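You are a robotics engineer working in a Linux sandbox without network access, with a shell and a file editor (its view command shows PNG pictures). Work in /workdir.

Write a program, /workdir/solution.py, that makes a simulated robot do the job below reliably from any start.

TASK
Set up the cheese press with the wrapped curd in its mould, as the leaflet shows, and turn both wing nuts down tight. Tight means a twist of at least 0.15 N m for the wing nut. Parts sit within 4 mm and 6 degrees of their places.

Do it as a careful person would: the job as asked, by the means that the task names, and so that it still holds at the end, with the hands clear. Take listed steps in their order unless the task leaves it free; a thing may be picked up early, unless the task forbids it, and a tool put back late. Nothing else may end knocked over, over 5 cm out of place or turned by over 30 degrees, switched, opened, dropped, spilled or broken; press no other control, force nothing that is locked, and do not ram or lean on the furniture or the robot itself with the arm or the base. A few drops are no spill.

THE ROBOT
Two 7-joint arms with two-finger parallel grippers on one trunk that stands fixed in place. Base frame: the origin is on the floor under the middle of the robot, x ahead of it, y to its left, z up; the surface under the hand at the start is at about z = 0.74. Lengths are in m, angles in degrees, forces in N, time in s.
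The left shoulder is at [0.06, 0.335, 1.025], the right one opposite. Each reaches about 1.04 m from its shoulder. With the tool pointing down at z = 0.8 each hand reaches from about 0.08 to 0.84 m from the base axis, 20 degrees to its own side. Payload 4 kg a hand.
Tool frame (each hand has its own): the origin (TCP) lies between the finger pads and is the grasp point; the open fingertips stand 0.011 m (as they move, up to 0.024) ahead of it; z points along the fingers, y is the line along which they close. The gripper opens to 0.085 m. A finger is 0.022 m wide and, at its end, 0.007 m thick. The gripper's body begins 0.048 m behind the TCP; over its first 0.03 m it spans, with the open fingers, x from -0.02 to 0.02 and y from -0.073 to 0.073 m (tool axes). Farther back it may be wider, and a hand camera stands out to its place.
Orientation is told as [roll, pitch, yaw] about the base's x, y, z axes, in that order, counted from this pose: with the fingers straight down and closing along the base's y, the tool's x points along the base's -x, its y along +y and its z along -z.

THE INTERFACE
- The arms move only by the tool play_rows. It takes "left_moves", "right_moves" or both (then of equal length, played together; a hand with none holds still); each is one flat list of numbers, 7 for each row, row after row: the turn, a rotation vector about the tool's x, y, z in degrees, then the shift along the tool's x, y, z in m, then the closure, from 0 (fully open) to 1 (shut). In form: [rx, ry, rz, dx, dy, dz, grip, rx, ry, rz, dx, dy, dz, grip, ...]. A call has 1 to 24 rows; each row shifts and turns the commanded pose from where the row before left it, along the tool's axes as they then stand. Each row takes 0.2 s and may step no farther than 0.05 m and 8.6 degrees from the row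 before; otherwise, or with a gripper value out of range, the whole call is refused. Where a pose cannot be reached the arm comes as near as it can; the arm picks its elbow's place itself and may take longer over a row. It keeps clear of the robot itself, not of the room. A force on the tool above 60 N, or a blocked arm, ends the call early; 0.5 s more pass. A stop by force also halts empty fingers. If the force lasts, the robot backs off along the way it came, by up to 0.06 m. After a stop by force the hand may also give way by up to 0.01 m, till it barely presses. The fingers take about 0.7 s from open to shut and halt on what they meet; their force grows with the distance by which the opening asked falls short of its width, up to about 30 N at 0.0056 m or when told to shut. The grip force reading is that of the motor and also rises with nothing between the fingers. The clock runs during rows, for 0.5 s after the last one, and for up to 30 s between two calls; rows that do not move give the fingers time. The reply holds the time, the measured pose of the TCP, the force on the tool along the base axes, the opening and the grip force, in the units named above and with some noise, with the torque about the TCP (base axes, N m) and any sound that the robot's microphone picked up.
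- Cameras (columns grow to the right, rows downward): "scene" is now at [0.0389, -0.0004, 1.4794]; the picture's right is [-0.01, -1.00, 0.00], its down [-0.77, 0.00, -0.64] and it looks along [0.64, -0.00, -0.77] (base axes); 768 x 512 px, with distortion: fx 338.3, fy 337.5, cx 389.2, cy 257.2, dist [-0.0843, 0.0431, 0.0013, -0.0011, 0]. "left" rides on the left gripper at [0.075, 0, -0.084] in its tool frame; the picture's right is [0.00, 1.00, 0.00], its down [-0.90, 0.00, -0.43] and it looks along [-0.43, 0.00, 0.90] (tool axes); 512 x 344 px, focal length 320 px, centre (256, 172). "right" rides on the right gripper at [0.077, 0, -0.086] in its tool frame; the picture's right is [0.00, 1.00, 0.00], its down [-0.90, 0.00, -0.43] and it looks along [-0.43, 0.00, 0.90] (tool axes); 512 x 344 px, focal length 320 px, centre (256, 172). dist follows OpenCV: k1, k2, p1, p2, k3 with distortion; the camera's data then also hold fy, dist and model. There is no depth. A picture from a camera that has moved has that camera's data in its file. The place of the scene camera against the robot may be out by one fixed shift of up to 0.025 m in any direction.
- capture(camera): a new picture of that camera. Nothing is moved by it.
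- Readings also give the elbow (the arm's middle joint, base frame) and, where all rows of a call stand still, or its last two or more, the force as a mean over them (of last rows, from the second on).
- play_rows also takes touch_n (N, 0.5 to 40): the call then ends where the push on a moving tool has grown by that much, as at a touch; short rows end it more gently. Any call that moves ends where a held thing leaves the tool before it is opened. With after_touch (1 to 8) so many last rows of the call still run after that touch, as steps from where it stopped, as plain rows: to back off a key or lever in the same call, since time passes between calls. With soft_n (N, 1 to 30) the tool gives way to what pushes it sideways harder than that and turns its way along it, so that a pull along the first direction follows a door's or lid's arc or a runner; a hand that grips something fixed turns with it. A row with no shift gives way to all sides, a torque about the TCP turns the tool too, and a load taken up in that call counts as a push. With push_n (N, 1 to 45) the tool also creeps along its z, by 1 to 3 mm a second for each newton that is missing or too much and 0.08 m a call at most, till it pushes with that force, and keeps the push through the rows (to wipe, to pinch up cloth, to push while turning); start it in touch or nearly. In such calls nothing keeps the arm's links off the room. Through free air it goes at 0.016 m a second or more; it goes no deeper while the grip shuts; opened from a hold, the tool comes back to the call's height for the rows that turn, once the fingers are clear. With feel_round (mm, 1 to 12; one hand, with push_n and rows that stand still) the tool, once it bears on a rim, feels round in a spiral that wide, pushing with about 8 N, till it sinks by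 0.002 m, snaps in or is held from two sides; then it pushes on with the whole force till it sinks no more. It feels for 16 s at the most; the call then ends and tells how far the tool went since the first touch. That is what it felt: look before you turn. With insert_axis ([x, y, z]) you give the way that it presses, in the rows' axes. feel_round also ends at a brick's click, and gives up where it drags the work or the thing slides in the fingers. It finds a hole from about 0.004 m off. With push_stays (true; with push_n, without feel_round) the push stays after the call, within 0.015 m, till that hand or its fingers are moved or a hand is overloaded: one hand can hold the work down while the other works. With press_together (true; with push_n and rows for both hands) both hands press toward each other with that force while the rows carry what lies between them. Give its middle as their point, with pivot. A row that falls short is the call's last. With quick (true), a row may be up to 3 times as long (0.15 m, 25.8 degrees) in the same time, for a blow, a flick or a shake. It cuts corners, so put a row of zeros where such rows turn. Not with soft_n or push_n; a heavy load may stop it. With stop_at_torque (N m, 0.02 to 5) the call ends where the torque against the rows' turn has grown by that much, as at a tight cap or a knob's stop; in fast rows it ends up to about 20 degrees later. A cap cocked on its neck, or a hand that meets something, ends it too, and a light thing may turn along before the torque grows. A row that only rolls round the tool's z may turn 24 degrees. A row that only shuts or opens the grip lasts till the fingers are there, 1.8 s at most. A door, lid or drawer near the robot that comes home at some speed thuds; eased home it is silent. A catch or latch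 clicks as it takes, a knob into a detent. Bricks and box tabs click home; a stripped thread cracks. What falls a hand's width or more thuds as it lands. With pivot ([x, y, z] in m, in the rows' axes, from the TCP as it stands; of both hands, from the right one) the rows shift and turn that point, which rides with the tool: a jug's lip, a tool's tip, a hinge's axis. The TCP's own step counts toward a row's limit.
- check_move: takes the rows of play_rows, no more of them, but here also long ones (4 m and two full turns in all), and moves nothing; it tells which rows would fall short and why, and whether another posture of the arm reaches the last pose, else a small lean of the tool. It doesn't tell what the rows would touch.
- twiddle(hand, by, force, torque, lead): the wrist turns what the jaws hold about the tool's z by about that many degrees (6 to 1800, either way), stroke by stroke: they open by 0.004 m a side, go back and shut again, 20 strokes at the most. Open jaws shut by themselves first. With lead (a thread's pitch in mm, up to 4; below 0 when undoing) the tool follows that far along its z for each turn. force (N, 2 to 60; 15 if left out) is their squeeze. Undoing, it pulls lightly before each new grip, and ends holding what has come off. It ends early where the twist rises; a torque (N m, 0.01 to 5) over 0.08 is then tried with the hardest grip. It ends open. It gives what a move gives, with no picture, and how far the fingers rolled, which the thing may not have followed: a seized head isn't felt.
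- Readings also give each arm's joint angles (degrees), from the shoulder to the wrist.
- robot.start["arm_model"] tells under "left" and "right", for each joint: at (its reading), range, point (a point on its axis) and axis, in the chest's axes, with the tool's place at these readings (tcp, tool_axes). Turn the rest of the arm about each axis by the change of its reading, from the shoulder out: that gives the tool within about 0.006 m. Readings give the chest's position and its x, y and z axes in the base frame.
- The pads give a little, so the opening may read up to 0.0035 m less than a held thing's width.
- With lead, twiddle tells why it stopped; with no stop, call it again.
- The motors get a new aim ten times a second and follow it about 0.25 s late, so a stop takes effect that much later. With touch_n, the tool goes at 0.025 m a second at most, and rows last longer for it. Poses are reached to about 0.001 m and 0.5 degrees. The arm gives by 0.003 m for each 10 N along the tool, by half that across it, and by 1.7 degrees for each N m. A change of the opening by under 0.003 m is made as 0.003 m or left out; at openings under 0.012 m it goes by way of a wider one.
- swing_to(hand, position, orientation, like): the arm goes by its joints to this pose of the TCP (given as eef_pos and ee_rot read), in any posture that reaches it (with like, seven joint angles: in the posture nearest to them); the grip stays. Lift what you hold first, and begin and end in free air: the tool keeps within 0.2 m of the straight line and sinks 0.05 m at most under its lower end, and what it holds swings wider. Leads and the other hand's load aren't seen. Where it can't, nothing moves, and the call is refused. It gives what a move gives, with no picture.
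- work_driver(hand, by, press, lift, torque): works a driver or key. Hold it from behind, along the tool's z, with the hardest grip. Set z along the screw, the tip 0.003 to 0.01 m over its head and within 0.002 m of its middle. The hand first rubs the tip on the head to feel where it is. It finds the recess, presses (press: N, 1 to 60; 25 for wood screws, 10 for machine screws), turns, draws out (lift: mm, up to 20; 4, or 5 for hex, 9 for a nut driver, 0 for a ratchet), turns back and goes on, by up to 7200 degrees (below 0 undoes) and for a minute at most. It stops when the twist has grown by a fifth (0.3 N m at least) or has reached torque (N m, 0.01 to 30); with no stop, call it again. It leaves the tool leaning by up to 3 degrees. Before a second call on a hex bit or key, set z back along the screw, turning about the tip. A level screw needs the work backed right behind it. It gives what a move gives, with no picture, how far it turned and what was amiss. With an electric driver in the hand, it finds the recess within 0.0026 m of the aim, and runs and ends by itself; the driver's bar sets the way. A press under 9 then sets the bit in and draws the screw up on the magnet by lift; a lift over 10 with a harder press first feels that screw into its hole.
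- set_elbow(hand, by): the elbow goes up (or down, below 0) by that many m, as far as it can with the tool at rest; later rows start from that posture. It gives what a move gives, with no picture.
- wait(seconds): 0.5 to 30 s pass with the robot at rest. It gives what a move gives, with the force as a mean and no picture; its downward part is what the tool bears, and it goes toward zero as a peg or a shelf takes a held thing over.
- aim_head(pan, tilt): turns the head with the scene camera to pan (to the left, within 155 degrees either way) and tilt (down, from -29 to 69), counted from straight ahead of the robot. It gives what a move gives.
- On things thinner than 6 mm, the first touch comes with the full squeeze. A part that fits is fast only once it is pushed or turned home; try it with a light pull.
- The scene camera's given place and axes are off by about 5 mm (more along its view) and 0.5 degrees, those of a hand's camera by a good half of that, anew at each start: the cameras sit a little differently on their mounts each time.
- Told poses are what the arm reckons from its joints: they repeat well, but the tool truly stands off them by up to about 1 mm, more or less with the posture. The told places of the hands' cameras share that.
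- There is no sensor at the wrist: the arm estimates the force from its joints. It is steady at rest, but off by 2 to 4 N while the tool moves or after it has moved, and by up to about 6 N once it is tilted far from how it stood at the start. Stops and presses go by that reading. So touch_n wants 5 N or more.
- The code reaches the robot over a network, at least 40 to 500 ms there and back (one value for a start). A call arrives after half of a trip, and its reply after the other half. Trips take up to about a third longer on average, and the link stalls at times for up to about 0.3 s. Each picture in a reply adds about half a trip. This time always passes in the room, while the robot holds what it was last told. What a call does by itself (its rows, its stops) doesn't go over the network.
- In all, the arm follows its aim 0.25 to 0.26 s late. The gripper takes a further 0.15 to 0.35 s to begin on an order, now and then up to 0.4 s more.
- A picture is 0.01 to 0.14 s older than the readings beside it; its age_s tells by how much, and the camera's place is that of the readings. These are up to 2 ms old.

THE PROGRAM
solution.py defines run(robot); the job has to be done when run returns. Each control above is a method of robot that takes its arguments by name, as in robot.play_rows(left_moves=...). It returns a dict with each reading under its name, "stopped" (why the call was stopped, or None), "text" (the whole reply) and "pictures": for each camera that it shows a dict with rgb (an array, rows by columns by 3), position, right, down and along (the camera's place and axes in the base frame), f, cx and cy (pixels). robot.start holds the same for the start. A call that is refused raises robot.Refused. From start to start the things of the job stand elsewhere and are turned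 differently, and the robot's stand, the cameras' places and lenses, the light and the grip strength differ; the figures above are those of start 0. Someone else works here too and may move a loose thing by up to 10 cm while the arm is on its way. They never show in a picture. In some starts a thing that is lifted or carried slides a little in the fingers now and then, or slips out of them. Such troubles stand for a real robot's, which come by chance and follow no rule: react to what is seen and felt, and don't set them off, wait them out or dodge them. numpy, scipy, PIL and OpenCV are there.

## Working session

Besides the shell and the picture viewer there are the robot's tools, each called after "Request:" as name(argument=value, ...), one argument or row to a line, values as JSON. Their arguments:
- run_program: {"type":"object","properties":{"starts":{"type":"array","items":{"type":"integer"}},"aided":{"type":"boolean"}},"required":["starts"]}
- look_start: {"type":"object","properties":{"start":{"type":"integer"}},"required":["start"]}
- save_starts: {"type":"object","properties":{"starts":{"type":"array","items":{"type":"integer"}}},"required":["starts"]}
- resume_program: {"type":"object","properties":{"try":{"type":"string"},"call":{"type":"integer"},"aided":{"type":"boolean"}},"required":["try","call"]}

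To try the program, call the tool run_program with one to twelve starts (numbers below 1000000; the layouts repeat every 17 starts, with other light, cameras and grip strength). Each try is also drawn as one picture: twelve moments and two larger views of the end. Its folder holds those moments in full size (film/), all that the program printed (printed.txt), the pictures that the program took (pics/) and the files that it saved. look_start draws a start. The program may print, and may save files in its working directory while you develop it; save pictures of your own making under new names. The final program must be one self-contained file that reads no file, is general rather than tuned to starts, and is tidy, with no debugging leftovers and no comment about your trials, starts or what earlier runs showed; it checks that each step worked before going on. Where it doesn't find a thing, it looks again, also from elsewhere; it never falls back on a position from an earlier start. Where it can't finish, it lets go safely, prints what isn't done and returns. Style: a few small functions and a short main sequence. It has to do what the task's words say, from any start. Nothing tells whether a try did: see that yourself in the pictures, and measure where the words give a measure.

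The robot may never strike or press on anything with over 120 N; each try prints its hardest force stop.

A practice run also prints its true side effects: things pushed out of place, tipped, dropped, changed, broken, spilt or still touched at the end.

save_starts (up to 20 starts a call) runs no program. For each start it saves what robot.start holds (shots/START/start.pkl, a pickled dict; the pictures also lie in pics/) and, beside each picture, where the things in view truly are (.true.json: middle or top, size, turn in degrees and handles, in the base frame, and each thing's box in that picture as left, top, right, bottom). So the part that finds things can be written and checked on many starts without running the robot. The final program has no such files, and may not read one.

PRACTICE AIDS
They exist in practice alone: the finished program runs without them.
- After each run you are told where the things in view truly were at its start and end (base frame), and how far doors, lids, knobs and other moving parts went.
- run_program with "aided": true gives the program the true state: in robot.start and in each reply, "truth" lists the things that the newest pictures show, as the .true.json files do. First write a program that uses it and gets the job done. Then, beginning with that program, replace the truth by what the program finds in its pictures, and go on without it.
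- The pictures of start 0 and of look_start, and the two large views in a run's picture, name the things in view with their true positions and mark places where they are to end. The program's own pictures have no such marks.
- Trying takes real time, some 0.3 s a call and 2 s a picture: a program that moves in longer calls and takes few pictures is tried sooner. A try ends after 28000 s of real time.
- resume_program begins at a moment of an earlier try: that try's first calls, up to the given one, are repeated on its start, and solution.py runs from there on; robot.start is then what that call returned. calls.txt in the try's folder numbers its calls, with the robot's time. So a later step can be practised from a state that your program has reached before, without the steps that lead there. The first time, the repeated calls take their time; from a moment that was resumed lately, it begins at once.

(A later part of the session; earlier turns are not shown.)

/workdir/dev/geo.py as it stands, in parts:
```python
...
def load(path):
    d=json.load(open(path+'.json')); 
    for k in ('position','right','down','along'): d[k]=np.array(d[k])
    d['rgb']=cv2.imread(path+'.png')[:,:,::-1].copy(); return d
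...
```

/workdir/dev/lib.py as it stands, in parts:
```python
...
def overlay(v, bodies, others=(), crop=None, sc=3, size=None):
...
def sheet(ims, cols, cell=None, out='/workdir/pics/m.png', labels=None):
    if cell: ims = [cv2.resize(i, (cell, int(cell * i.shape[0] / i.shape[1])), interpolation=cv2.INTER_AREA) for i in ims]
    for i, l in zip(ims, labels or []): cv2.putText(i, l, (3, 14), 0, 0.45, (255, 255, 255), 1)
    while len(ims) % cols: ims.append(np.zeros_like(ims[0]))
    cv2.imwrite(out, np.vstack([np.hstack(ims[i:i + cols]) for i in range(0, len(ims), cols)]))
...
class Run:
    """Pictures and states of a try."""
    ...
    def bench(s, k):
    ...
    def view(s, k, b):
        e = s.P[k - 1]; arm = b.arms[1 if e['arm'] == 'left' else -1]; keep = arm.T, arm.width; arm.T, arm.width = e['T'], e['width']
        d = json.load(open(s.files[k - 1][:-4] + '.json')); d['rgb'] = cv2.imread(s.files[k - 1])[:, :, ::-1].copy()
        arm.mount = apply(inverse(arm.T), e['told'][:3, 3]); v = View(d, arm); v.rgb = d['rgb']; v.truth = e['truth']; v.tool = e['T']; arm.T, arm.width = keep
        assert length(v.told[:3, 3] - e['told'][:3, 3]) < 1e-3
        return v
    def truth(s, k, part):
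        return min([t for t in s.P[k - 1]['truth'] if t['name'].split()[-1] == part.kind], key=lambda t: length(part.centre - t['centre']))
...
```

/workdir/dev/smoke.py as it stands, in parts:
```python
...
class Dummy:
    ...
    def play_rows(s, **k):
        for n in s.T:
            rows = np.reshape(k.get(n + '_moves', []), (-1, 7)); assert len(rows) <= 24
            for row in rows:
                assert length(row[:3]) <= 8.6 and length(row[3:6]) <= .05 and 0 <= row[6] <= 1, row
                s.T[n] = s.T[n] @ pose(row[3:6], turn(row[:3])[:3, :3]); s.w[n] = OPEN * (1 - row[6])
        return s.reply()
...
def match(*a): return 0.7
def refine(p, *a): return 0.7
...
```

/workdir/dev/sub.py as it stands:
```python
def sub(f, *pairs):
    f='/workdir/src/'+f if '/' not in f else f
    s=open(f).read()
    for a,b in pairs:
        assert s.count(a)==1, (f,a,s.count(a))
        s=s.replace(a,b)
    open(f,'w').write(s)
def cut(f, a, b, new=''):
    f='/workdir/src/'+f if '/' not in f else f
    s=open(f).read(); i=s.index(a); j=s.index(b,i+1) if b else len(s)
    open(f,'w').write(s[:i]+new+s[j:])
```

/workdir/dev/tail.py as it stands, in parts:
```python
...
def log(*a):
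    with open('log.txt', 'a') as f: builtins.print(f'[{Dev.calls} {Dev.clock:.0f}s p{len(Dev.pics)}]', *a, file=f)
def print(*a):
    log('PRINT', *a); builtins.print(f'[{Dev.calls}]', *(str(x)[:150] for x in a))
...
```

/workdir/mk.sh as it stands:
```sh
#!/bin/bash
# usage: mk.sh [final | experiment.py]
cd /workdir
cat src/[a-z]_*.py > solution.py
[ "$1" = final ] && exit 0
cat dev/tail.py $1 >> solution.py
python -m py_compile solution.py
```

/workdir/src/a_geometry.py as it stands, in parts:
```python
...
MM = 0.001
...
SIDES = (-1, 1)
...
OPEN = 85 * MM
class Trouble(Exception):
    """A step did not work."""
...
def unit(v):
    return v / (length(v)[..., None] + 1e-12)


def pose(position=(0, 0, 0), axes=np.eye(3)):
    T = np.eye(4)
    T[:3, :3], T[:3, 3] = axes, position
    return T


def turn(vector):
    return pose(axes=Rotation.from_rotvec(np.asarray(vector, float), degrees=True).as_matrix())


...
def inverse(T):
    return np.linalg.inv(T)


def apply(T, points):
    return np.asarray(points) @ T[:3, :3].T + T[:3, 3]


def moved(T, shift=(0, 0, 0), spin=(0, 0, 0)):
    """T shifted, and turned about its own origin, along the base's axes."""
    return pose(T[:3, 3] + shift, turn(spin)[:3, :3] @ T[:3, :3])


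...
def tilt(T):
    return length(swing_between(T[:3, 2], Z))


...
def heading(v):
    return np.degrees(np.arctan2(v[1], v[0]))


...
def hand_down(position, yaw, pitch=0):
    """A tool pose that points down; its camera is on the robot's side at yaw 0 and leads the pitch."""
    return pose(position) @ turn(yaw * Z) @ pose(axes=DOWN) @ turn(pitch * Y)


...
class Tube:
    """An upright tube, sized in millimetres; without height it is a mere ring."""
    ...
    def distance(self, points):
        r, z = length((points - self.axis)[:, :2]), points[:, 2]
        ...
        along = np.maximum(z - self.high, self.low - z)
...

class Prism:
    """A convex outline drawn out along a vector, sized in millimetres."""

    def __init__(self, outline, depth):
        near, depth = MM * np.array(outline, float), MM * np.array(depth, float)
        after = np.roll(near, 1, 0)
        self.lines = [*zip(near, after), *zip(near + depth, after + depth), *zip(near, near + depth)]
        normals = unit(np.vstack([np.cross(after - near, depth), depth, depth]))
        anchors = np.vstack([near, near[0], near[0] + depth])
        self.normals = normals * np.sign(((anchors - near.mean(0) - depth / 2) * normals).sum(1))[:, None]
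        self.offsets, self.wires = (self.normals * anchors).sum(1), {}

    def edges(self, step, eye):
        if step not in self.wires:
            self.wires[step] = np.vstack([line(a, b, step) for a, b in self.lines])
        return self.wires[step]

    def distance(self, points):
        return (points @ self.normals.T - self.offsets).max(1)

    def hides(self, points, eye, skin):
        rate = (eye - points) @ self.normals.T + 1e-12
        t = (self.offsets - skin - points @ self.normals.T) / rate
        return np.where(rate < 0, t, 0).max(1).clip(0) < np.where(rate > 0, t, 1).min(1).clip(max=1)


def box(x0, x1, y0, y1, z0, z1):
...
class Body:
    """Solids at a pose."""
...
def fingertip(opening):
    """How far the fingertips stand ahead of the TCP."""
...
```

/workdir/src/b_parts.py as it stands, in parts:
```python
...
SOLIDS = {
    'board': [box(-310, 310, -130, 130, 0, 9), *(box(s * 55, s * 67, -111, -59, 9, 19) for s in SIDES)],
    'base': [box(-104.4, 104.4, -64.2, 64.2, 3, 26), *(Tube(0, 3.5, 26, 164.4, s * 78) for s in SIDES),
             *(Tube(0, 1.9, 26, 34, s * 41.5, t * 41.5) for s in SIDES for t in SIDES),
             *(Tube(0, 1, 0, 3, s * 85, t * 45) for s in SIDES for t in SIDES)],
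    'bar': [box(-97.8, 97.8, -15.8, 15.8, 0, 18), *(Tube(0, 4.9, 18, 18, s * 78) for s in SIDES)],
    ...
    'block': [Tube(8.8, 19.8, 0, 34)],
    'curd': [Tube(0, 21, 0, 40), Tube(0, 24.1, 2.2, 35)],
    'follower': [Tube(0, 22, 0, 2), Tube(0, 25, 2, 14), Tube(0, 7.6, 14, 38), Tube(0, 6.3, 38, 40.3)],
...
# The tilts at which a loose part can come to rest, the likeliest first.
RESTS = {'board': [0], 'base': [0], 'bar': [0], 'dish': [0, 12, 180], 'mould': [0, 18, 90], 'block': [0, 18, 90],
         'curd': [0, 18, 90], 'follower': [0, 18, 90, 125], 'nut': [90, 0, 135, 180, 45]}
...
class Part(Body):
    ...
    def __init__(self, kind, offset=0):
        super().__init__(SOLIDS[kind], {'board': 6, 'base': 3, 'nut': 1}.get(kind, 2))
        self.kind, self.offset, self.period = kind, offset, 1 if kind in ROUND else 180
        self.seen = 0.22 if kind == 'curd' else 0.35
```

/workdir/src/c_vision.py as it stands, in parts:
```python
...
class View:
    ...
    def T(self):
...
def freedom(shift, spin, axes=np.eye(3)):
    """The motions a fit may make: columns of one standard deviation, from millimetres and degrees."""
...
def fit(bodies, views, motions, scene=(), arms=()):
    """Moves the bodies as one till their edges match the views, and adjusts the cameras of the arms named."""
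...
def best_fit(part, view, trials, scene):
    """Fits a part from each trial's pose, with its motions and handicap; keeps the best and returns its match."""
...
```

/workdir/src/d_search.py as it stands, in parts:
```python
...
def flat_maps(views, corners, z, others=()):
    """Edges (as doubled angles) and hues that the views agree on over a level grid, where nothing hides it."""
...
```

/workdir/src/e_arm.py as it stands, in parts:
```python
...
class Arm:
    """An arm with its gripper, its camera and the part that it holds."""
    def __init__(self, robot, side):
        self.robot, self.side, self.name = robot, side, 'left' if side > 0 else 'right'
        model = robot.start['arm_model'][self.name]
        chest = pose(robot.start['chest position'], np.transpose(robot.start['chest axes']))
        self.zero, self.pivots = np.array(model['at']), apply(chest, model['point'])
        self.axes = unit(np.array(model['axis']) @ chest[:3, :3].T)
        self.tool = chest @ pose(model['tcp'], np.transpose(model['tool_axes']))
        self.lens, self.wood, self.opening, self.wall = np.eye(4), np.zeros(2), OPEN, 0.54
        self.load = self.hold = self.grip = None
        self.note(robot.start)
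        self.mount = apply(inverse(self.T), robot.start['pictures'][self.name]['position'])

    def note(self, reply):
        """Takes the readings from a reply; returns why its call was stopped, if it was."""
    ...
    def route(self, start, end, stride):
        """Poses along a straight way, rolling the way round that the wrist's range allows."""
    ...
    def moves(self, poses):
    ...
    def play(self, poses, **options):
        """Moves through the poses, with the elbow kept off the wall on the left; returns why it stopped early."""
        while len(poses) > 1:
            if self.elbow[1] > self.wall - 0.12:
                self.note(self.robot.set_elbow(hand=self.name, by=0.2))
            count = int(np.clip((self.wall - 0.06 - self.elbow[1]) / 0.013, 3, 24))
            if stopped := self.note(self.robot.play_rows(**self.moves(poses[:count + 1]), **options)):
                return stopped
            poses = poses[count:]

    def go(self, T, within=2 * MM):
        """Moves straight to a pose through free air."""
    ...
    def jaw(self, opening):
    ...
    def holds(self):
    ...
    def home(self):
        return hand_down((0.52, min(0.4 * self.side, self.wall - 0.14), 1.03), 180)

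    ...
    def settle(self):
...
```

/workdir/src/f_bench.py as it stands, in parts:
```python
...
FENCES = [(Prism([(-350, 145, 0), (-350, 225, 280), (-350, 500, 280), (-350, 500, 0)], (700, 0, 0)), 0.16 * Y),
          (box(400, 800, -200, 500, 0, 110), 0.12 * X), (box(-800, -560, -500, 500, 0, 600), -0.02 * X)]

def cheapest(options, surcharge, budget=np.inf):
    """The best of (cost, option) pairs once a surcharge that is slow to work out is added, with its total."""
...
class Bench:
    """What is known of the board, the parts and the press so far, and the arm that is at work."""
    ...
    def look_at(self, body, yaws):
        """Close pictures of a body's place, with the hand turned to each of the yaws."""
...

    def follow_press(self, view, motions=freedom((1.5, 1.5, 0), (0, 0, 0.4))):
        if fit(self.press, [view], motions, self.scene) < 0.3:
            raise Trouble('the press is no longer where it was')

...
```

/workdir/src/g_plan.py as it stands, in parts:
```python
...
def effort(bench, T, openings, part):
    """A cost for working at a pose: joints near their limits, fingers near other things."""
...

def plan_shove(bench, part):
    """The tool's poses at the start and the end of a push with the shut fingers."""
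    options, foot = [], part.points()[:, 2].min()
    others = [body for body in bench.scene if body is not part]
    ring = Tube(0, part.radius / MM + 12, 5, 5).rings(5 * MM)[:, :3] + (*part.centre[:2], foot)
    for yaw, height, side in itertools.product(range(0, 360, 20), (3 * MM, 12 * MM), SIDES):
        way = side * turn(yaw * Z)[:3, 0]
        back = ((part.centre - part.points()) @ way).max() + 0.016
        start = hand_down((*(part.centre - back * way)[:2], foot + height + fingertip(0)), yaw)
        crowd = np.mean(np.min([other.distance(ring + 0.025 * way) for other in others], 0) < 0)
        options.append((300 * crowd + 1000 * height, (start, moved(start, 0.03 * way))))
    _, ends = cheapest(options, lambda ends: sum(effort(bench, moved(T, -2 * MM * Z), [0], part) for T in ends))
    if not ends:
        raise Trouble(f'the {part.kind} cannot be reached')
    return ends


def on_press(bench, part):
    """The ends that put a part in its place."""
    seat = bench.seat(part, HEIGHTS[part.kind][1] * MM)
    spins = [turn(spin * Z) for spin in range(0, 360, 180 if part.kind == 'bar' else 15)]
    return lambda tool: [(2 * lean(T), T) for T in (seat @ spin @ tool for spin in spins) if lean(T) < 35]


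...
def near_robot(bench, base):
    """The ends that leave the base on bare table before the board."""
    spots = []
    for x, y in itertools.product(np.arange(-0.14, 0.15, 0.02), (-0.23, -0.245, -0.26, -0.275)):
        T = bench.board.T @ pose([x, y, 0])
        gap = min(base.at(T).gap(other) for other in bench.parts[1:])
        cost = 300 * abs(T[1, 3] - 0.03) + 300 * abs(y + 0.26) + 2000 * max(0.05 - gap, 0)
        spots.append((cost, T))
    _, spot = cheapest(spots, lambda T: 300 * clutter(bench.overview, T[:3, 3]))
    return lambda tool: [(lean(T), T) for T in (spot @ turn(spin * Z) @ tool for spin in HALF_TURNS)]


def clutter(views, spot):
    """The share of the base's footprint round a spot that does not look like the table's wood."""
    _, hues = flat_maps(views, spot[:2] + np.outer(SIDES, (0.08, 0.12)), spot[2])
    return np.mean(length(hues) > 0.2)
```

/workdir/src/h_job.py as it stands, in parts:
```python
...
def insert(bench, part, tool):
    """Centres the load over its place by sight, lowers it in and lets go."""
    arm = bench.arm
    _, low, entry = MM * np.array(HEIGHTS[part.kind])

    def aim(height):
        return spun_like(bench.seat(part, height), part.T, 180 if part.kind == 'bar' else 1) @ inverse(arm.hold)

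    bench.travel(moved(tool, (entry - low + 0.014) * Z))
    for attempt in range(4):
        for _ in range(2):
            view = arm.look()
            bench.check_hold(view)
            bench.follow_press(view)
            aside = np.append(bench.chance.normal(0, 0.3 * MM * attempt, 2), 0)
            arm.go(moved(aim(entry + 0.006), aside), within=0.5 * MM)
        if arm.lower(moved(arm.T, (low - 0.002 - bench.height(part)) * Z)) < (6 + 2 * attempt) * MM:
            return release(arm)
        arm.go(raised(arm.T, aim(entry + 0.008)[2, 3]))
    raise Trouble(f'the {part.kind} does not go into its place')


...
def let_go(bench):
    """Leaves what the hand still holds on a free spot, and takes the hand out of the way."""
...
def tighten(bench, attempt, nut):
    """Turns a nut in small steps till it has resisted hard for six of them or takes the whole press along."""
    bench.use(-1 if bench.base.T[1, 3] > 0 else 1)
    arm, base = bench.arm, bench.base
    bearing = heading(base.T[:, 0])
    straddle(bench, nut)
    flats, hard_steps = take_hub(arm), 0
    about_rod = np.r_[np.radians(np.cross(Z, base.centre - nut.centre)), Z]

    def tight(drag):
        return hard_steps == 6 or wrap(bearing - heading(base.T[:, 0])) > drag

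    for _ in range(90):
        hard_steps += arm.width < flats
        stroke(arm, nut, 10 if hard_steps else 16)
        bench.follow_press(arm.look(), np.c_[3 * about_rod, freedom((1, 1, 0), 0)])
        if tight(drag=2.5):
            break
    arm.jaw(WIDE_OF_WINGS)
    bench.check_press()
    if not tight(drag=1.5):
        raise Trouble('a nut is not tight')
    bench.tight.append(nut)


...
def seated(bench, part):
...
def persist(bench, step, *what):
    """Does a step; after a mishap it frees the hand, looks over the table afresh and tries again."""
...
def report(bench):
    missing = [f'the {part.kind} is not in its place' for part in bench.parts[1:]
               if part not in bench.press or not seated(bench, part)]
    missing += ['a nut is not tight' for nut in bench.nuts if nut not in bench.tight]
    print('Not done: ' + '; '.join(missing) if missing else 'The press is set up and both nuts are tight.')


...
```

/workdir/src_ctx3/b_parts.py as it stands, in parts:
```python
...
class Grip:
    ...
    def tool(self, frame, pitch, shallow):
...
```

```bash
cd /workdir && export OMP_NUM_THREADS=1 OPENBLAS_NUM_THREADS=1 && cat > dev/offs.py <<'EOF'
import sys; sys.path.insert(0,'/workdir/dev')
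from lib import *
for name in sys.argv[1:]:
    name=os.path.basename(name); r=Run(name); last={}
    for e in r.P:
        for t in e['truth']: last[t['name'].split()[-1]]=t
    if 'base' not in last: print(name,'no truth'); continue
    c=np.array(last['base']['centre'])
    print(name, ' '.join(f"{k} {np.round(1000*(np.array(last[k]['centre'])-c)[:2]).astype(int)} t{last[k]['tilt']}" for k in ('dish','mould','curd','follower','block','bar')))
EOF
python dev/offs.py runs/024_*; sed -n '/put_on dish/,/put_on mould/p' runs/024_start42/log.txt | cut -c1-240
```

```text
024_start34 dish [1 1] t0 mould [1 1] t0 curd [3 0] t0 follower [2 2] t0 block [3 1] t0 bar [ 98 -40] t90
024_start39 dish [ 1 -1] t0 mould [ 1 -2] t0 curd [ 1 -4] t0 follower [ 1 -3] t0 block [ 0 -3] t180 bar [0 1] t0
024_start40 dish [0 1] t0 mould [0 2] t0 curd [-1  3] t0 follower [0 1] t0 block [0 2] t0 bar [-1  1] t0
024_start41 dish [1 0] t0 mould [1 0] t0 curd [ 0 -1] t0 follower [1 0] t0 block [1 0] t0 bar [ 1 -1] t0
024_start42 dish [2 0] t0 mould [2 1] t0 curd [1 3] t0 follower [1 1] t0 block [0 1] t0 bar [0 0] t0
024_start43 dish [1 0] t0 mould [2 0] t0 curd [ 3 -1] t0 follower [2 0] t0 block [2 1] t0 bar [0 1] t0
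024_start45 dish [-1  0] t0 mould [-2  0] t0 curd [-3  2] t0 follower [-3  1] t0 block [-3  1] t0 bar [0 0] t0
024_start46 dish [1 0] t0 mould [1 0] t0 curd [ 1 -2] t0 follower [0 0] t0 block [0 0] t0 bar [0 1] t0
024_start47 dish [1 1] t0 mould [1 1] t0 curd [0 3] t0 follower [1 2] t0 block [1 2] t0 bar [0 1] t0
024_start48 dish [1 0] t0 mould [0 0] t0 curd [ 1 -2] t0 follower [1 0] t0 block [2 0] t0 bar [ 0 -1] t1
024_start49 dish [-1  0] t0 mould [1 0] t0 curd [2 0] t0 follower [1 0] t0 block [2 0] t0 bar [1 0] t0
024_start50 dish [1 1] t0 mould [1 1] t0 curd [3 0] t0 follower [2 0] t0 block [2 1] t1 bar [-1  1] t1
[117 191s p21] ===== put_on dish real 638 cpu 97
[130 209s p24] search 0.82 n14 0s dish [0.635  0.2779 0.7498] tilt 0.0 yaw 0.0 ERR [-1.  -0.1  0.8] foot 0.8 true tilt 0 yaw -168.0
[130 209s p24] plan dish 1s left grip 0 | [0.6853 0.2914 0.7802] lean 0 q [-13.  64. -40.  62.  39.  66.  50.] | [0.3756 0.0811 0.7971] lean 0 q [ 11.  41. -40. 113.  41.  41.   4.]
[131 213s p24] jaw 0.0200 width 0.0195 gf 0.1
[136 219s p25]   fit 0.78 n1 v1 dish [0.635  0.2778 0.7498] tilt 0.0 yaw 0.0 ERR [-1.  -0.2  0.8] foot 0.8 true tilt 0 yaw -168.0
[140 225s p25] lower ends 0.9 above; z 0.7811 F [ 0.3 -0.7 -0.3] q [ -4.  59. -16.  62.  16.  60.  63.]
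[140 225s p25] jaw 0.0200 width 0.0195 gf 0.0
[141 227s p25] jaw 0.0000 width 0.0045 gf 30.5
[145 231s p26]   hold 0.75 dish [0.6358 0.2774 0.7633] tilt 0.4 yaw 0.0 ERR [-1.3  0.4  0.3] foot 0.9 true tilt 1 yaw -168.0 [ 0.7 51.7 31.7] [-142.5  109.4   -0.1] w 0.0045 gf 29.9
[151 239s p27]   hold 0.81 dish [0.3256 0.071  0.7873] tilt 0.5 yaw -5.4 ERR [-0.5  1.   0.3] foot 0.9 true tilt 1 yaw -173.0 [ 0.7 51.6 31.9] [-142.4  109.3    0. ] w 0.0045 gf 30.7
[151 239s p27]   fit 0.62 n1 v1 base [0.3272 0.0726 0.7407] tilt 0.0 yaw -80.2 ERR [2.2 1.6 0.9] foot 0.7 true tilt 0 yaw -80.0
[156 244s p28]   hold 0.81 dish [0.3267 0.073  0.7811] tilt 0.1 yaw -4.9 ERR [-0.3  1.   0.1] foot 1.1 true tilt 0 yaw -173.0 [ 0.7 51.6 31.9] [-142.3  109.2    0.2] w 0.0045 gf 30.1
[156 244s p28]   fit 0.60 n1 v1 base [0.3275 0.0729 0.7407] tilt 0.0 yaw -80.1 ERR [2.5 1.9 0.9] foot 0.7 true tilt 0 yaw -80.0
[160 250s p28]     play_rows stopped in row 6 (left hand): touch
[160 250s p28] lower ends 1.6 above; z 0.7975 F [-1.7  1.5  0.8] q [ 25.  36. -17. 113.  17.  34.  27.]
[161 252s p28] jaw 0.0200 width 0.0200 gf 0.1
[179 276s p32]   fit 0.75 n1 v4 base [0.3244 0.0724 0.7408] tilt 0.0 yaw -80.3 ERR [-0.6  1.4  1. ] foot 0.8 true tilt 0 yaw -80.0
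[179 276s p32]   fit 0.78 n1 v4 base [0.3244 0.0724 0.7403] tilt 0.0 yaw -80.3 ERR [-0.6  1.4  0.5] foot 0.3 true tilt 0 yaw -80.0 lens left [ 1.7 -2.7 -2.3] [-0.14 -0.18  0.02]
[179 276s p32] seated True [-0.3  2.6 26.8] dish [0.327  0.0731 0.7671] tilt 0.0 yaw -5.5 ERR [-0.   1.1  1.1] foot 1.1 true tilt 0 yaw -173.0
[179 276s p32] ===== put_on mould real 756 cpu 103
```

```bash
cd /workdir && export OMP_NUM_THREADS=1 OPENBLAS_NUM_THREADS=1 && cat > dev/t34.py <<'EOF'
import sys; sys.path.insert(0,'/workdir/dev')
from lib import *
ims=[]
for s in (39,40,45,47):
    r=Run(f'024_start{s}'); ks=[k for k,e in enumerate(r.P,1) if e['load']==3]
    for k in (ks[0],ks[-1]):
        b=r.bench(k); v=r.view(k,b); d=b.parts[3]; t=r.truth(k,d)
        print(s,k,t['centre'],t['tilt'],t.get('size'),np.round(1000*apply(inverse(v.tool),t['centre']),1))
        d.T=pose([*t['centre'][:2],t['foot_top_z'][0]])
        ims.append(overlay(v,[d],b.scene,crop=d,sc=3,size=80))
sheet(ims,4,400)
EOF
python dev/t34.py; grep -h "search.*curd" runs/024_*/log.txt | grep -v " n[0-9] " | sed 's/.*ERR/ERR/' | cut -c1-40 | head -20
```

```text
39 79 [0.596, -0.272, 0.784] 0 [0.049, 0.049, 0.04] [ 0.6  0.1 27.4]
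39 81 [0.32, -0.208, 0.863] 1 [0.049, 0.049, 0.04] [-0.   0.3 27.8]
40 52 [0.631, -0.251, 0.783] 0 [0.049, 0.049, 0.04] [-0.8  0.4 27.4]
40 54 [0.332, 0.028, 0.864] 1 [0.049, 0.049, 0.04] [-1.3 -0.5 30.9]
45 56 [0.533, -0.309, 0.783] 0 [0.049, 0.049, 0.04] [-0.7  0.1 28. ]
45 58 [0.389, 0.022, 0.864] 1 [0.049, 0.049, 0.04] [-0.   0.1 27.6]
47 52 [0.631, -0.205, 0.781] 24 [0.049, 0.049, 0.04] [ 1.5 -0.7 26.8]
47 54 [0.384, 0.126, 0.866] 2 [0.049, 0.049, 0.04] [ 1.8 -0.3 26.8]
ERR [-0.3 -0.2  1.7] foot 1.7 true tilt 
ERR [0.3 0.2 1.7] foot 1.7 true tilt 0 y
ERR [-0.3  0.5  2. ] foot 2.0 true tilt 
ERR [-0.5 -0.7  0.1] foot 0.1 true tilt 
ERR [-0.5 -0.2  2.3] foot 2.3 true tilt 
ERR [-0.5 -0.4  0.8] foot 0.8 true tilt 
ERR [-0.7 -0.5  0.9] foot 0.9 true tilt 
ERR [0.1 0.6 2.8] foot 2.8 true tilt 0 y
ERR [0.1 0.  0.4] foot 0.4 true tilt 0 y
ERR [0.7 0.4 2. ] foot 2.0 true tilt 0 y
ERR [-0.1 -0.3  1.4] foot 1.4 true tilt 
ERR [ 0.3 -0.1  2.8] foot 2.8 true tilt 
ERR [-2.3  1.7  0.6] foot 0.6 true tilt 
ERR [-1.4  0.3  1.1] foot 1.1 true tilt 
ERR [-0.6 -0.2  2.1] foot 2.1 true tilt 
ERR [-0.4  0.1  1.8] foot 1.8 true tilt 
ERR [-0.2 -0.1  2.1] foot 2.1 true tilt 
ERR [-0.5 -0.2  1.7] foot 1.7 true tilt 
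ERR [-0.5  0.7  1.7] foot 4.2 true tilt 
ERR [-0.2  1.1  1.7] foot 3.9 true tilt 
```

View /workdir/pics/m.png

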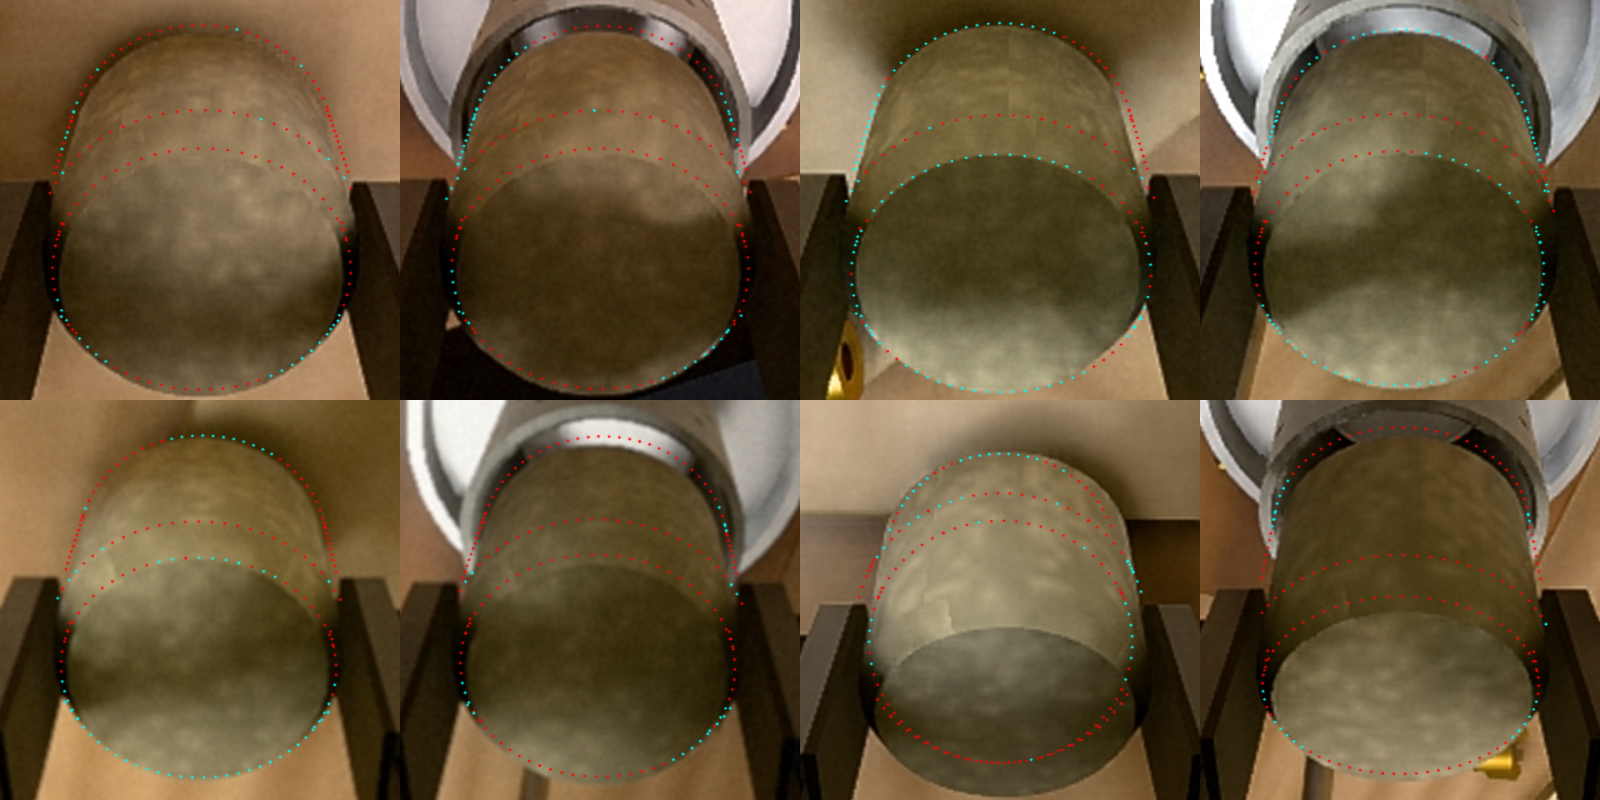

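```bash
cd /workdir && export OMP_NUM_THREADS=1 OPENBLAS_NUM_THREADS=1 && cp -r src src_ctx7 && python - <<'EOF'
import sys; sys.path.insert(0,'dev')
from sub import *
sub('a_geometry.py', ('''class Prism:
''','''class Barrel(Tube):
    """A tube with rounded rims, which show only where they are part of its outline."""

    def edges(self, step, eye):
        found = super().edges(step, eye)
        x, y, z = found[:, :3].T
        side_shows = x * (eye[0] - x) + y * (eye[1] - y) > 0
        end_shows = np.where(z > self.low, eye[2] > self.high, eye[2] < self.low)
        return found[(side_shows != end_shows) | (found[:, 5] > 0.5)]


class Prism:
'''))
EOF
cat > dev/t35.py <<'EOF'
import sys; sys.path.insert(0,'/workdir/dev')
from lib import *
G=[]
for s in (34,39,40,41,42,43,45,46,47,48,49,50):
    r=Run(f'024_start{s}'); ks=[k for k,e in enumerate(r.P,1) if e['load']==3]
    for k in [*range(ks[0]-4,ks[0]),*ks]:
        b=r.bench(k); v=r.view(k,b); d=b.parts[3]
        try: t=r.truth(k,d)
        except ValueError: continue
        if t['tilt']>1: continue
        G.append((v,pose(np.array(t['centre'])-0.02*Z),[o for o in b.scene if o is not d],k in ks,s))
print(len(G))
def build(p): return [Tube(0,p[0],0,p[1]),Barrel(0,p[2],p[3],p[4])]
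def score(p,hold=None):
    return np.mean([match([(v,Body(build(p),2,T))],o) for v,T,o,h,s in G if hold in (None,h)])
p=np.array([21,40,24.1,2.2,35.])
for step in (1,1,.5,.5,.25):
    for i in range(5):
        c=[p+step*d*np.eye(5)[i]*(1,1,.6,2,2)[i] for d in (0,-1,1)]; sc=[score(x) for x in c]; p=c[int(np.argmax(sc))]
    print(p,max(sc),score(p,True),flush=True)
EOF
python dev/t35.py
```

```text
74
[21.  41.  23.5  4.2 37. ] 0.3886207803278356 0.38930264860391617
[21.  41.  24.1  4.2 37. ] 0.40260735577022705 0.33449259970118017
[20.5 41.  23.8  4.2 37. ] 0.40625585273310943 0.4077816767727627
[20.5 41.  23.8  4.2 37. ] 0.40625585273310943 0.4077816767727627
[20.75 41.   23.95  4.7  37.5 ] 0.4112185531774083 0.37268856167793274
```

```bash
cd /workdir && export OMP_NUM_THREADS=1 OPENBLAS_NUM_THREADS=1 && cat > dev/t36.py <<'EOF'
import sys; sys.path.insert(0,'/workdir/dev')
from lib import *
R=[]
for s in (34,39,40,41,42,43,45,46,47,48,49,50):
    r=Run(f'024_start{s}'); ks=[k for k,e in enumerate(r.P,1) if e['load']==3]; H=[]
    for k in range(ks[0]-4,ks[-1]+1):
        b=r.bench(k); d=b.parts[3]
        if k in ks or k<ks[0]: H.append((k in ks,r.view(k,b),b,r.truth(k,d)))
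    R.append((s,H))
models={'old':SOLIDS['curd']}
for p in ((20.6,40,23.8,3.5,36.5),(20.6,41,23.8,4.2,37),(20.6,40.5,23.6,3.5,37),(20.6,40,23.5,3,36)): models[p]=[Tube(0,p[0],0,p[1]),Barrel(0,*p[2:])]
for name,solids in models.items():
    loc,hold=[],[]
    for s,H in R:
        vs=[h[1] for h in H[:3]]; t=H[0][3]; b=H[0][2]
        d=Body(solids,2,H[3][2].parts[3].T); sc=[o for o in b.scene if o is not b.parts[3]]
        q=refine(d,vs,sc+[d]); loc.append([*1000*(apply(d.T,.02*Z)-t['centre']),tilt(d.T)-t['tilt'],q])
        h=inverse(H[3][1].tool)@d.T if 0 else None
        for held,v,b,t in H:
            if not held: continue
            sc=[o for o in b.scene if o is not b.parts[3]]+[d]
            if h is None: h=inverse(moved(v.tool,-.015*Z))@d.T
            d.T=v.tool@h; m=freedom((3,1,3),(2,5,2),v.tool[:3,:3])
            q=best_fit(d,v,[(d.T,k*m,.015*k) for k in (.4,1,2.5)],sc); h=inverse(v.tool)@d.T
            hold.append([*1000*v.tool[:3,:3].T@(apply(d.T,.02*Z)-t['centre']),tilt(d.T)-t['tilt'],q])
    for n,a in (('loc',loc),('hold',hold)):
        a=np.array(a); print(name,n,'mean',np.round(a.mean(0),2),'sd',np.round(a.std(0),2),'max',np.round(abs(a[:,:4]).max(0),1),'minq',a[:,4].min().round(2),flush=True)
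EOF
python dev/t36.py
```

```text
old loc mean [ 0.02  0.17  1.97 -0.02  0.59] sd [0.78 0.48 0.7  0.05 0.04] max [1.4 1.1 2.8 0.2] minq 0.51
old hold mean [-2.42 -0.01  2.03  0.35  0.52] sd [0.83 0.61 1.   0.87 0.04] max [4.6 1.4 4.3 2.1] minq 0.46
(20.6, 40, 23.8, 3.5, 36.5) loc mean [0.09 0.24 1.45 0.   0.6 ] sd [0.77 0.48 0.7  0.07 0.06] max [1.3 1.2 2.3 0.2] minq 0.5
(20.6, 40, 23.8, 3.5, 36.5) hold mean [-2.07 -0.    1.32  0.96  0.58] sd [1.04 0.59 1.03 1.26 0.05] max [3.9 1.4 3.2 3.6] minq 0.48
(20.6, 41, 23.8, 4.2, 37) loc mean [ 0.07  0.29  0.83 -0.02  0.6 ] sd [0.78 0.54 0.71 0.06 0.06] max [1.3 1.4 1.7 0.2] minq 0.51
(20.6, 41, 23.8, 4.2, 37) hold mean [-1.62 -0.03  2.04  0.47  0.6 ] sd [0.88 0.6  1.07 1.04 0.05] max [3.6 1.4 4.4 2.5] minq 0.52
(20.6, 40.5, 23.6, 3.5, 37) loc mean [0.11 0.33 1.25 0.01 0.56] sd [0.77 0.48 0.69 0.05 0.06] max [1.3 1.3 2.1 0.2] minq 0.46
(20.6, 40.5, 23.6, 3.5, 37) hold mean [-0.99 -0.06  0.97  0.31  0.6 ] sd [0.74 0.6  0.99 0.85 0.04] max [2.9 1.4 3.  2.1] minq 0.53
(20.6, 40, 23.5, 3, 36) loc mean [0.13 0.4  2.25 0.04 0.52] sd [0.79 0.44 0.72 0.12 0.06] max [1.3 1.2 3.1 0.4] minq 0.45
(20.6, 40, 23.5, 3, 36) hold mean [-0.52 -0.03 -0.07  0.38  0.61] sd [0.52 0.63 0.82 0.73 0.04] max [1.6 1.4 1.9 1.7] minq 0.54
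```

```bash
cd /workdir && export OMP_NUM_THREADS=1 OPENBLAS_NUM_THREADS=1 && sed -i "s/^models={'old':SOLIDS\['curd'\]}/models={}/; s/^for p in ((20.6,40,23.8.*37),(20.6,40,23.5,3,36)):/for p in ((20.6,40.5,23.4,3,36.5),(20.8,40.5,23.5,3,36),(20.8,40,23.6,3.5,35.5),(21,40,23.5,3,35)):/" dev/t36.py && python dev/t36.py
```

```text
(20.6, 40.5, 23.4, 3, 36.5) loc mean [0.09 0.46 1.9  0.34 0.5 ] sd [0.85 0.49 0.69 0.89 0.05] max [1.4 1.4 2.8 3.2] minq 0.42
(20.6, 40.5, 23.4, 3, 36.5) hold mean [-0.5  -0.02  0.38  0.47  0.63] sd [0.52 0.61 0.73 0.93 0.04] max [1.6 1.4 1.7 3.2] minq 0.55
(20.8, 40.5, 23.5, 3, 36) loc mean [0.11 0.38 1.84 0.04 0.52] sd [0.81 0.5  0.76 0.1  0.06] max [1.3 1.4 2.9 0.3] minq 0.43
(20.8, 40.5, 23.5, 3, 36) hold mean [-0.72 -0.    0.71  0.63  0.62] sd [0.44 0.58 0.68 0.69 0.04] max [1.7 1.2 2.2 1.6] minq 0.54
(20.8, 40, 23.6, 3.5, 35.5) loc mean [0.1  0.34 2.27 0.06 0.55] sd [0.81 0.46 0.73 0.15 0.06] max [1.4 1.3 3.2 0.5] minq 0.45
(20.8, 40, 23.6, 3.5, 35.5) hold mean [-0.85 -0.03  0.36  0.7   0.58] sd [1.06 0.58 1.14 1.02 0.04] max [3.7 1.2 3.3 3.6] minq 0.51
(21, 40, 23.5, 3, 35) loc mean [0.21 0.37 2.1  0.08 0.49] sd [0.85 0.5  0.83 0.17 0.07] max [1.4 1.3 3.2 0.5] minq 0.4
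(21, 40, 23.5, 3, 35) hold mean [-0.66  0.05  0.38  1.09  0.59] sd [0.47 0.65 0.64 0.65 0.04] max [1.7 1.4 1.8 2.4] minq 0.5
```

```bash
cd /workdir && export OMP_NUM_THREADS=1 OPENBLAS_NUM_THREADS=1 && python - <<'EOF'
import sys; sys.path.insert(0,'dev')
from sub import *
sub('b_parts.py',
 ("'curd': [Tube(0, 21, 0, 40), Tube(0, 24.1, 2.2, 35)]", "'curd': [Tube(0, 20.7, 0, 40.5), Barrel(0, 23.5, 3, 36.3)]"),
 ("'bar': [0], 'dish'", "'bar': [0, 90], 'dish'"),
 ("self.seen = 0.22 if kind == 'curd' else 0.35", "self.seen = {'curd': 0.25, 'bar': 0.52, 'dish': 0.45, 'mould': 0.42, 'block': 0.42}.get(kind, 0.35)"))
sub('e_arm.py',
 ("np.zeros(2), OPEN, 0.54", "np.zeros(2), OPEN, 0.52"),
 ("self.elbow[1] > self.wall - 0.12", "self.elbow[1] > self.wall - 0.13"),
 ("np.clip((self.wall - 0.06 - self.elbow[1]) / 0.013, 3, 24)", "np.clip((self.wall - 0.08 - self.elbow[1]) / 0.02, 2, 24)"),
 ("self.wall - 0.14)", "self.wall - 0.15)"))
sub('f_bench.py',
 ("box(-800, -560,", "box(-800, -570,"),
 ('''        for _ in range(2):
            lens, views = arm.lens, self.look_at(base, (10, 85, 160, 235))
            if (fit(self.press, views, freedom((5, 5, 2), (0, 0, 2)), self.scene) > 0.3
                    and fit([base], views, freedom(2, (0, 0, 0.5)), self.scene, [arm]) > 0.45):
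''','''        for least in (0.6, 0.45):
            lens, views = arm.lens, self.look_at(base, (10, 85, 160, 235))
            if (fit(self.press, views, freedom((5, 5, 2), (0, 0, 2)), self.scene) > 0.3
                    and fit([base], views, freedom(2, (0, 0, 0.5)), self.scene, [arm]) > least):
'''),
 ("motions=freedom((1.5, 1.5, 0), (0, 0, 0.4))", "motions=freedom((0.7, 0.7, 0), (0, 0, 0.25))"))
cut('g_plan.py', 'def plan_shove', 'def on_press', '''def plan_shove(bench, part):
    """The tool's poses at the start and the end of a push with the shut fingers.

    The push is made low down, but near the top for the bar, which is to fall flat if it stands on its edge."""
    options, points, others = [], part.points(), [body for body in bench.scene if body is not part]
    foot, best = points[:, 2].min(), (24 if part.kind == 'bar' else 3) * MM
    halo = np.c_[points[:, :2] + 0.016 * unit((points - part.centre)[:, :2]), np.full(len(points), foot + 5 * MM)]
    for yaw, height, side in itertools.product(heading(part.T[:, 0]) + np.arange(0, 360, 30), (3, 12, 24), SIDES):
        way, height = side * turn(yaw * Z)[:3, 0], height * MM
        back = ((part.centre - points) @ way).max() + 0.016
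        start = hand_down((*(part.centre - back * way)[:2], foot + height + fingertip(0)), yaw)
        crowd = np.mean(np.min([other.distance(halo + 0.025 * way) for other in others], 0) < 0)
        options.append((300 * crowd + 3000 * (back + abs(height - best)), (start, moved(start, 0.03 * way + best / 3 * Z))))
    _, ends = cheapest(options, lambda ends: sum(effort(bench, moved(T, -2 * MM * Z), [0], part) for T in ends))
    if not ends:
        raise Trouble(f'the {part.kind} cannot be reached')
    return ends


''')
sub('g_plan.py',
 ("clutter(bench.overview, T[:3, 3])", "clutter(bench, T[:3, 3])"),
 ("def clutter(views, spot):", "def clutter(bench, spot):"),
 ("flat_maps(views, spot[:2] + np.outer(SIDES, (0.08, 0.12)), spot[2])", "flat_maps(bench.overview, spot[:2] + np.outer(SIDES, (0.08, 0.12)), spot[2], [bench.base])"))
sub('h_job.py',
 ("for six of them", "for eight of them"), ("hard_steps == 6", "hard_steps == 8"),
 ("if part not in bench.press or not seated(bench, part)]", "if part not in bench.press or part.kind != 'curd' and not seated(bench, part)]"))
EOF
cat dev/t17.py; cat dev/t33.py; sed -n 1,30p runs/024_start34/calls.txt | cut -c1-150; sed -n 803,812p runs/024_start34/calls.txt | cut -c1-200
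```

```text
exec(open('/workdir/dev/lib.py').read())
def fakebench(i):
    arms, views, T, start = survey_cal(i,'pad')
    robot = types.SimpleNamespace(start=with_pics(start), Refused=KeyError)
    bench = Bench(robot); bench.overview = views
    for a in bench.arms.values(): a.lens=arms[a.name].lens
    for v in views: v.arm=bench.arms[1 if v.arm.name=='left' else -1]
    for a in bench.arms.values(): a.wood=np.median([v.wood for v in views if v.arm is a],0)
    f=f'/workdir/data/poses_{i}.pkl'
    if os.path.exists(f):
        for b,P in zip(bench.scene, pickle.load(open(f,'rb'))): b.T=P if b is not bench.scene[1] else b.T
    else:
        t0=time.time(); out=[]
        bench.find_all()
        for p in bench.parts:
            tt=min([t for t in T if t['kind']==p.kind], key=lambda t: length(p.centre-t['centre']))
            out.append(f"{p.kind[:3]} {match([(v,p) for v in views],bench.scene):.2f} {1000*length((p.centre-tt['centre'])[:2]):.0f}/{tilt(p.T)-tt['tilt']:.0f}")
        print(i,' | '.join(out), 'nuts apart %.3f'%length(bench.parts[-1].centre-bench.parts[-2].centre), round(time.time()-t0), flush=True)
        pickle.dump([b.T for b in bench.scene], open(f,'wb'))
    return bench, T
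if __name__=='__main__':
  for i in map(int, sys.argv[1:]): fakebench(i)
import sys; sys.path.insert(0,'dev')
from lib import *
for name in sys.argv[2:]:
    name=os.path.basename(name); r=Run(name); idx=int(sys.argv[1])
    ks=[k for k,e in enumerate(r.P,1) if e['load']==idx]
    if not ks: continue
    k=ks[-1]; b=r.bench(k); d=b.parts[idx]; e=r.P[k-1]
    try:
        t0,b0=r.truth(k,d),r.truth(k,b.base); t1=r.truth(k+2,d); b1=r.truth(k+2,b.base)
    except Exception as ex: print(name,ex); continue
    R=e['T'][:3,:3]; rad=np.sign((np.array(t0['centre'])-e['T'][:3,3])@R[:,1]) if idx==1 else 1
    f=lambda a,c:np.round((1000*(np.subtract(a['centre'],c['centre']))*[1,1,0])@R*[1,rad,1],1)[:2]
    print(name[-2:],e['arm'],'before',f(t0,b0),'tilt',t0['tilt'],'after',f(t1,b1),'base moved',f(b1,b0), 'lean',round(lean(e['T']),1))
1 0.2 s check_move
2 5.5 s play_rows
3 5.7 s check_move
4 8.8 s play_rows
5 11.7 s play_rows
6 11.9 s check_move
7 13.2 s play_rows
8 14.4 s wait
9 14.6 s capture
10 15.0 s check_move
11 16.5 s play_rows
12 17.7 s wait
13 17.9 s capture
14 18.2 s check_move
15 20.1 s play_rows
16 21.3 s wait
17 21.5 s capture
18 21.9 s check_move
19 23.4 s play_rows
20 24.6 s wait
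21 24.8 s capture
22 25.1 s check_move
23 27.0 s play_rows
24 28.2 s wait
25 28.4 s capture
26 28.8 s check_move
27 30.2 s play_rows
28 31.4 s wait
29 31.7 s capture
30 32.2 s check_move
803 1088.2 s check_move
804 1089.9 s play_rows
805 1090.1 s check_move
806 1091.5 s play_rows
807 1093.1 s play_rows
808 1094.3 s play_rows
809 1094.5 s check_move
810 1098.2 s play_rows
811 1099.9 s play_rows
812 1100.2 s check_move
```

```bash
cd /workdir && export OMP_NUM_THREADS=1 OPENBLAS_NUM_THREADS=1 && cat > dev/exp2.py <<'EOF'


# stress test: open the fingers at a random moment of a carry
_travel = Bench.travel
class Drop: left = {}; rng = None; armed = None
def travel(b, T):
    arm = b.arm; load = arm.load
    if load and Drop.left.get(load, 0) > 0 and Drop.rng.random() < (0.9 if load.kind == 'bar' else 0.6):
        Drop.left[load] -= 1; legs = []; go = Arm.go
        Arm.go = lambda a, T, **k: legs.append(T)
        try: _travel(b, T)
        finally: Arm.go = go
        arm.go(legs[0]); poses = arm.route(arm.T, legs[1], 0.03)[:22]
        k = int(Drop.rng.integers(0, max(len(poses) - 2, 1))); poses = poses[:k + 5]
        rows = np.reshape(arm.moves(poses)[arm.name + '_moves'], (-1, 7)); rows[k:, 6] = 1 - (arm.grip.width + 0.006) / OPEN
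        arm.note(arm.robot.play_rows(**{arm.name + '_moves': rows.ravel().tolist()})); arm.settle()
        log('DROP', load.kind, arm.T[:3, 3], k, len(poses), arm.width)
        arm.opening = arm.width; arm.jaw(arm.grip.squeeze)
        if not arm.holds(): raise Trouble('dropped ' + load.kind)
    elif load: Drop.left[load] = Drop.left.get(load, 0) - (load.kind != 'nut')
    _travel(b, T)
Bench.travel = travel
def experiment(robot):
    bench = Bench(robot); Drop.rng = np.random.default_rng(int(abs(robot.start['pictures']['left']['position'][0]) * 1e6))
    Drop.left = {p: 1 + (p.kind == 'bar') for p in bench.parts}
    try:
        persist(bench, look_round)
        persist(bench, place_base)
        for part in bench.parts[1:]: persist(bench, put_on, part)
    except bench.mishaps as e: print('GAVE UP', e)
    let_go(bench); report(bench)
EOF
./mk.sh && python dev/smoke.py 3 | tail -3; python dev/smoke.py 7 | tail -3; ./mk.sh dev/exp2.py
```

```text
[1053] The press is set up and both nuts are tight.
done 718 52s
[1061] The press is set up and both nuts are tight.
done 713 52s
```

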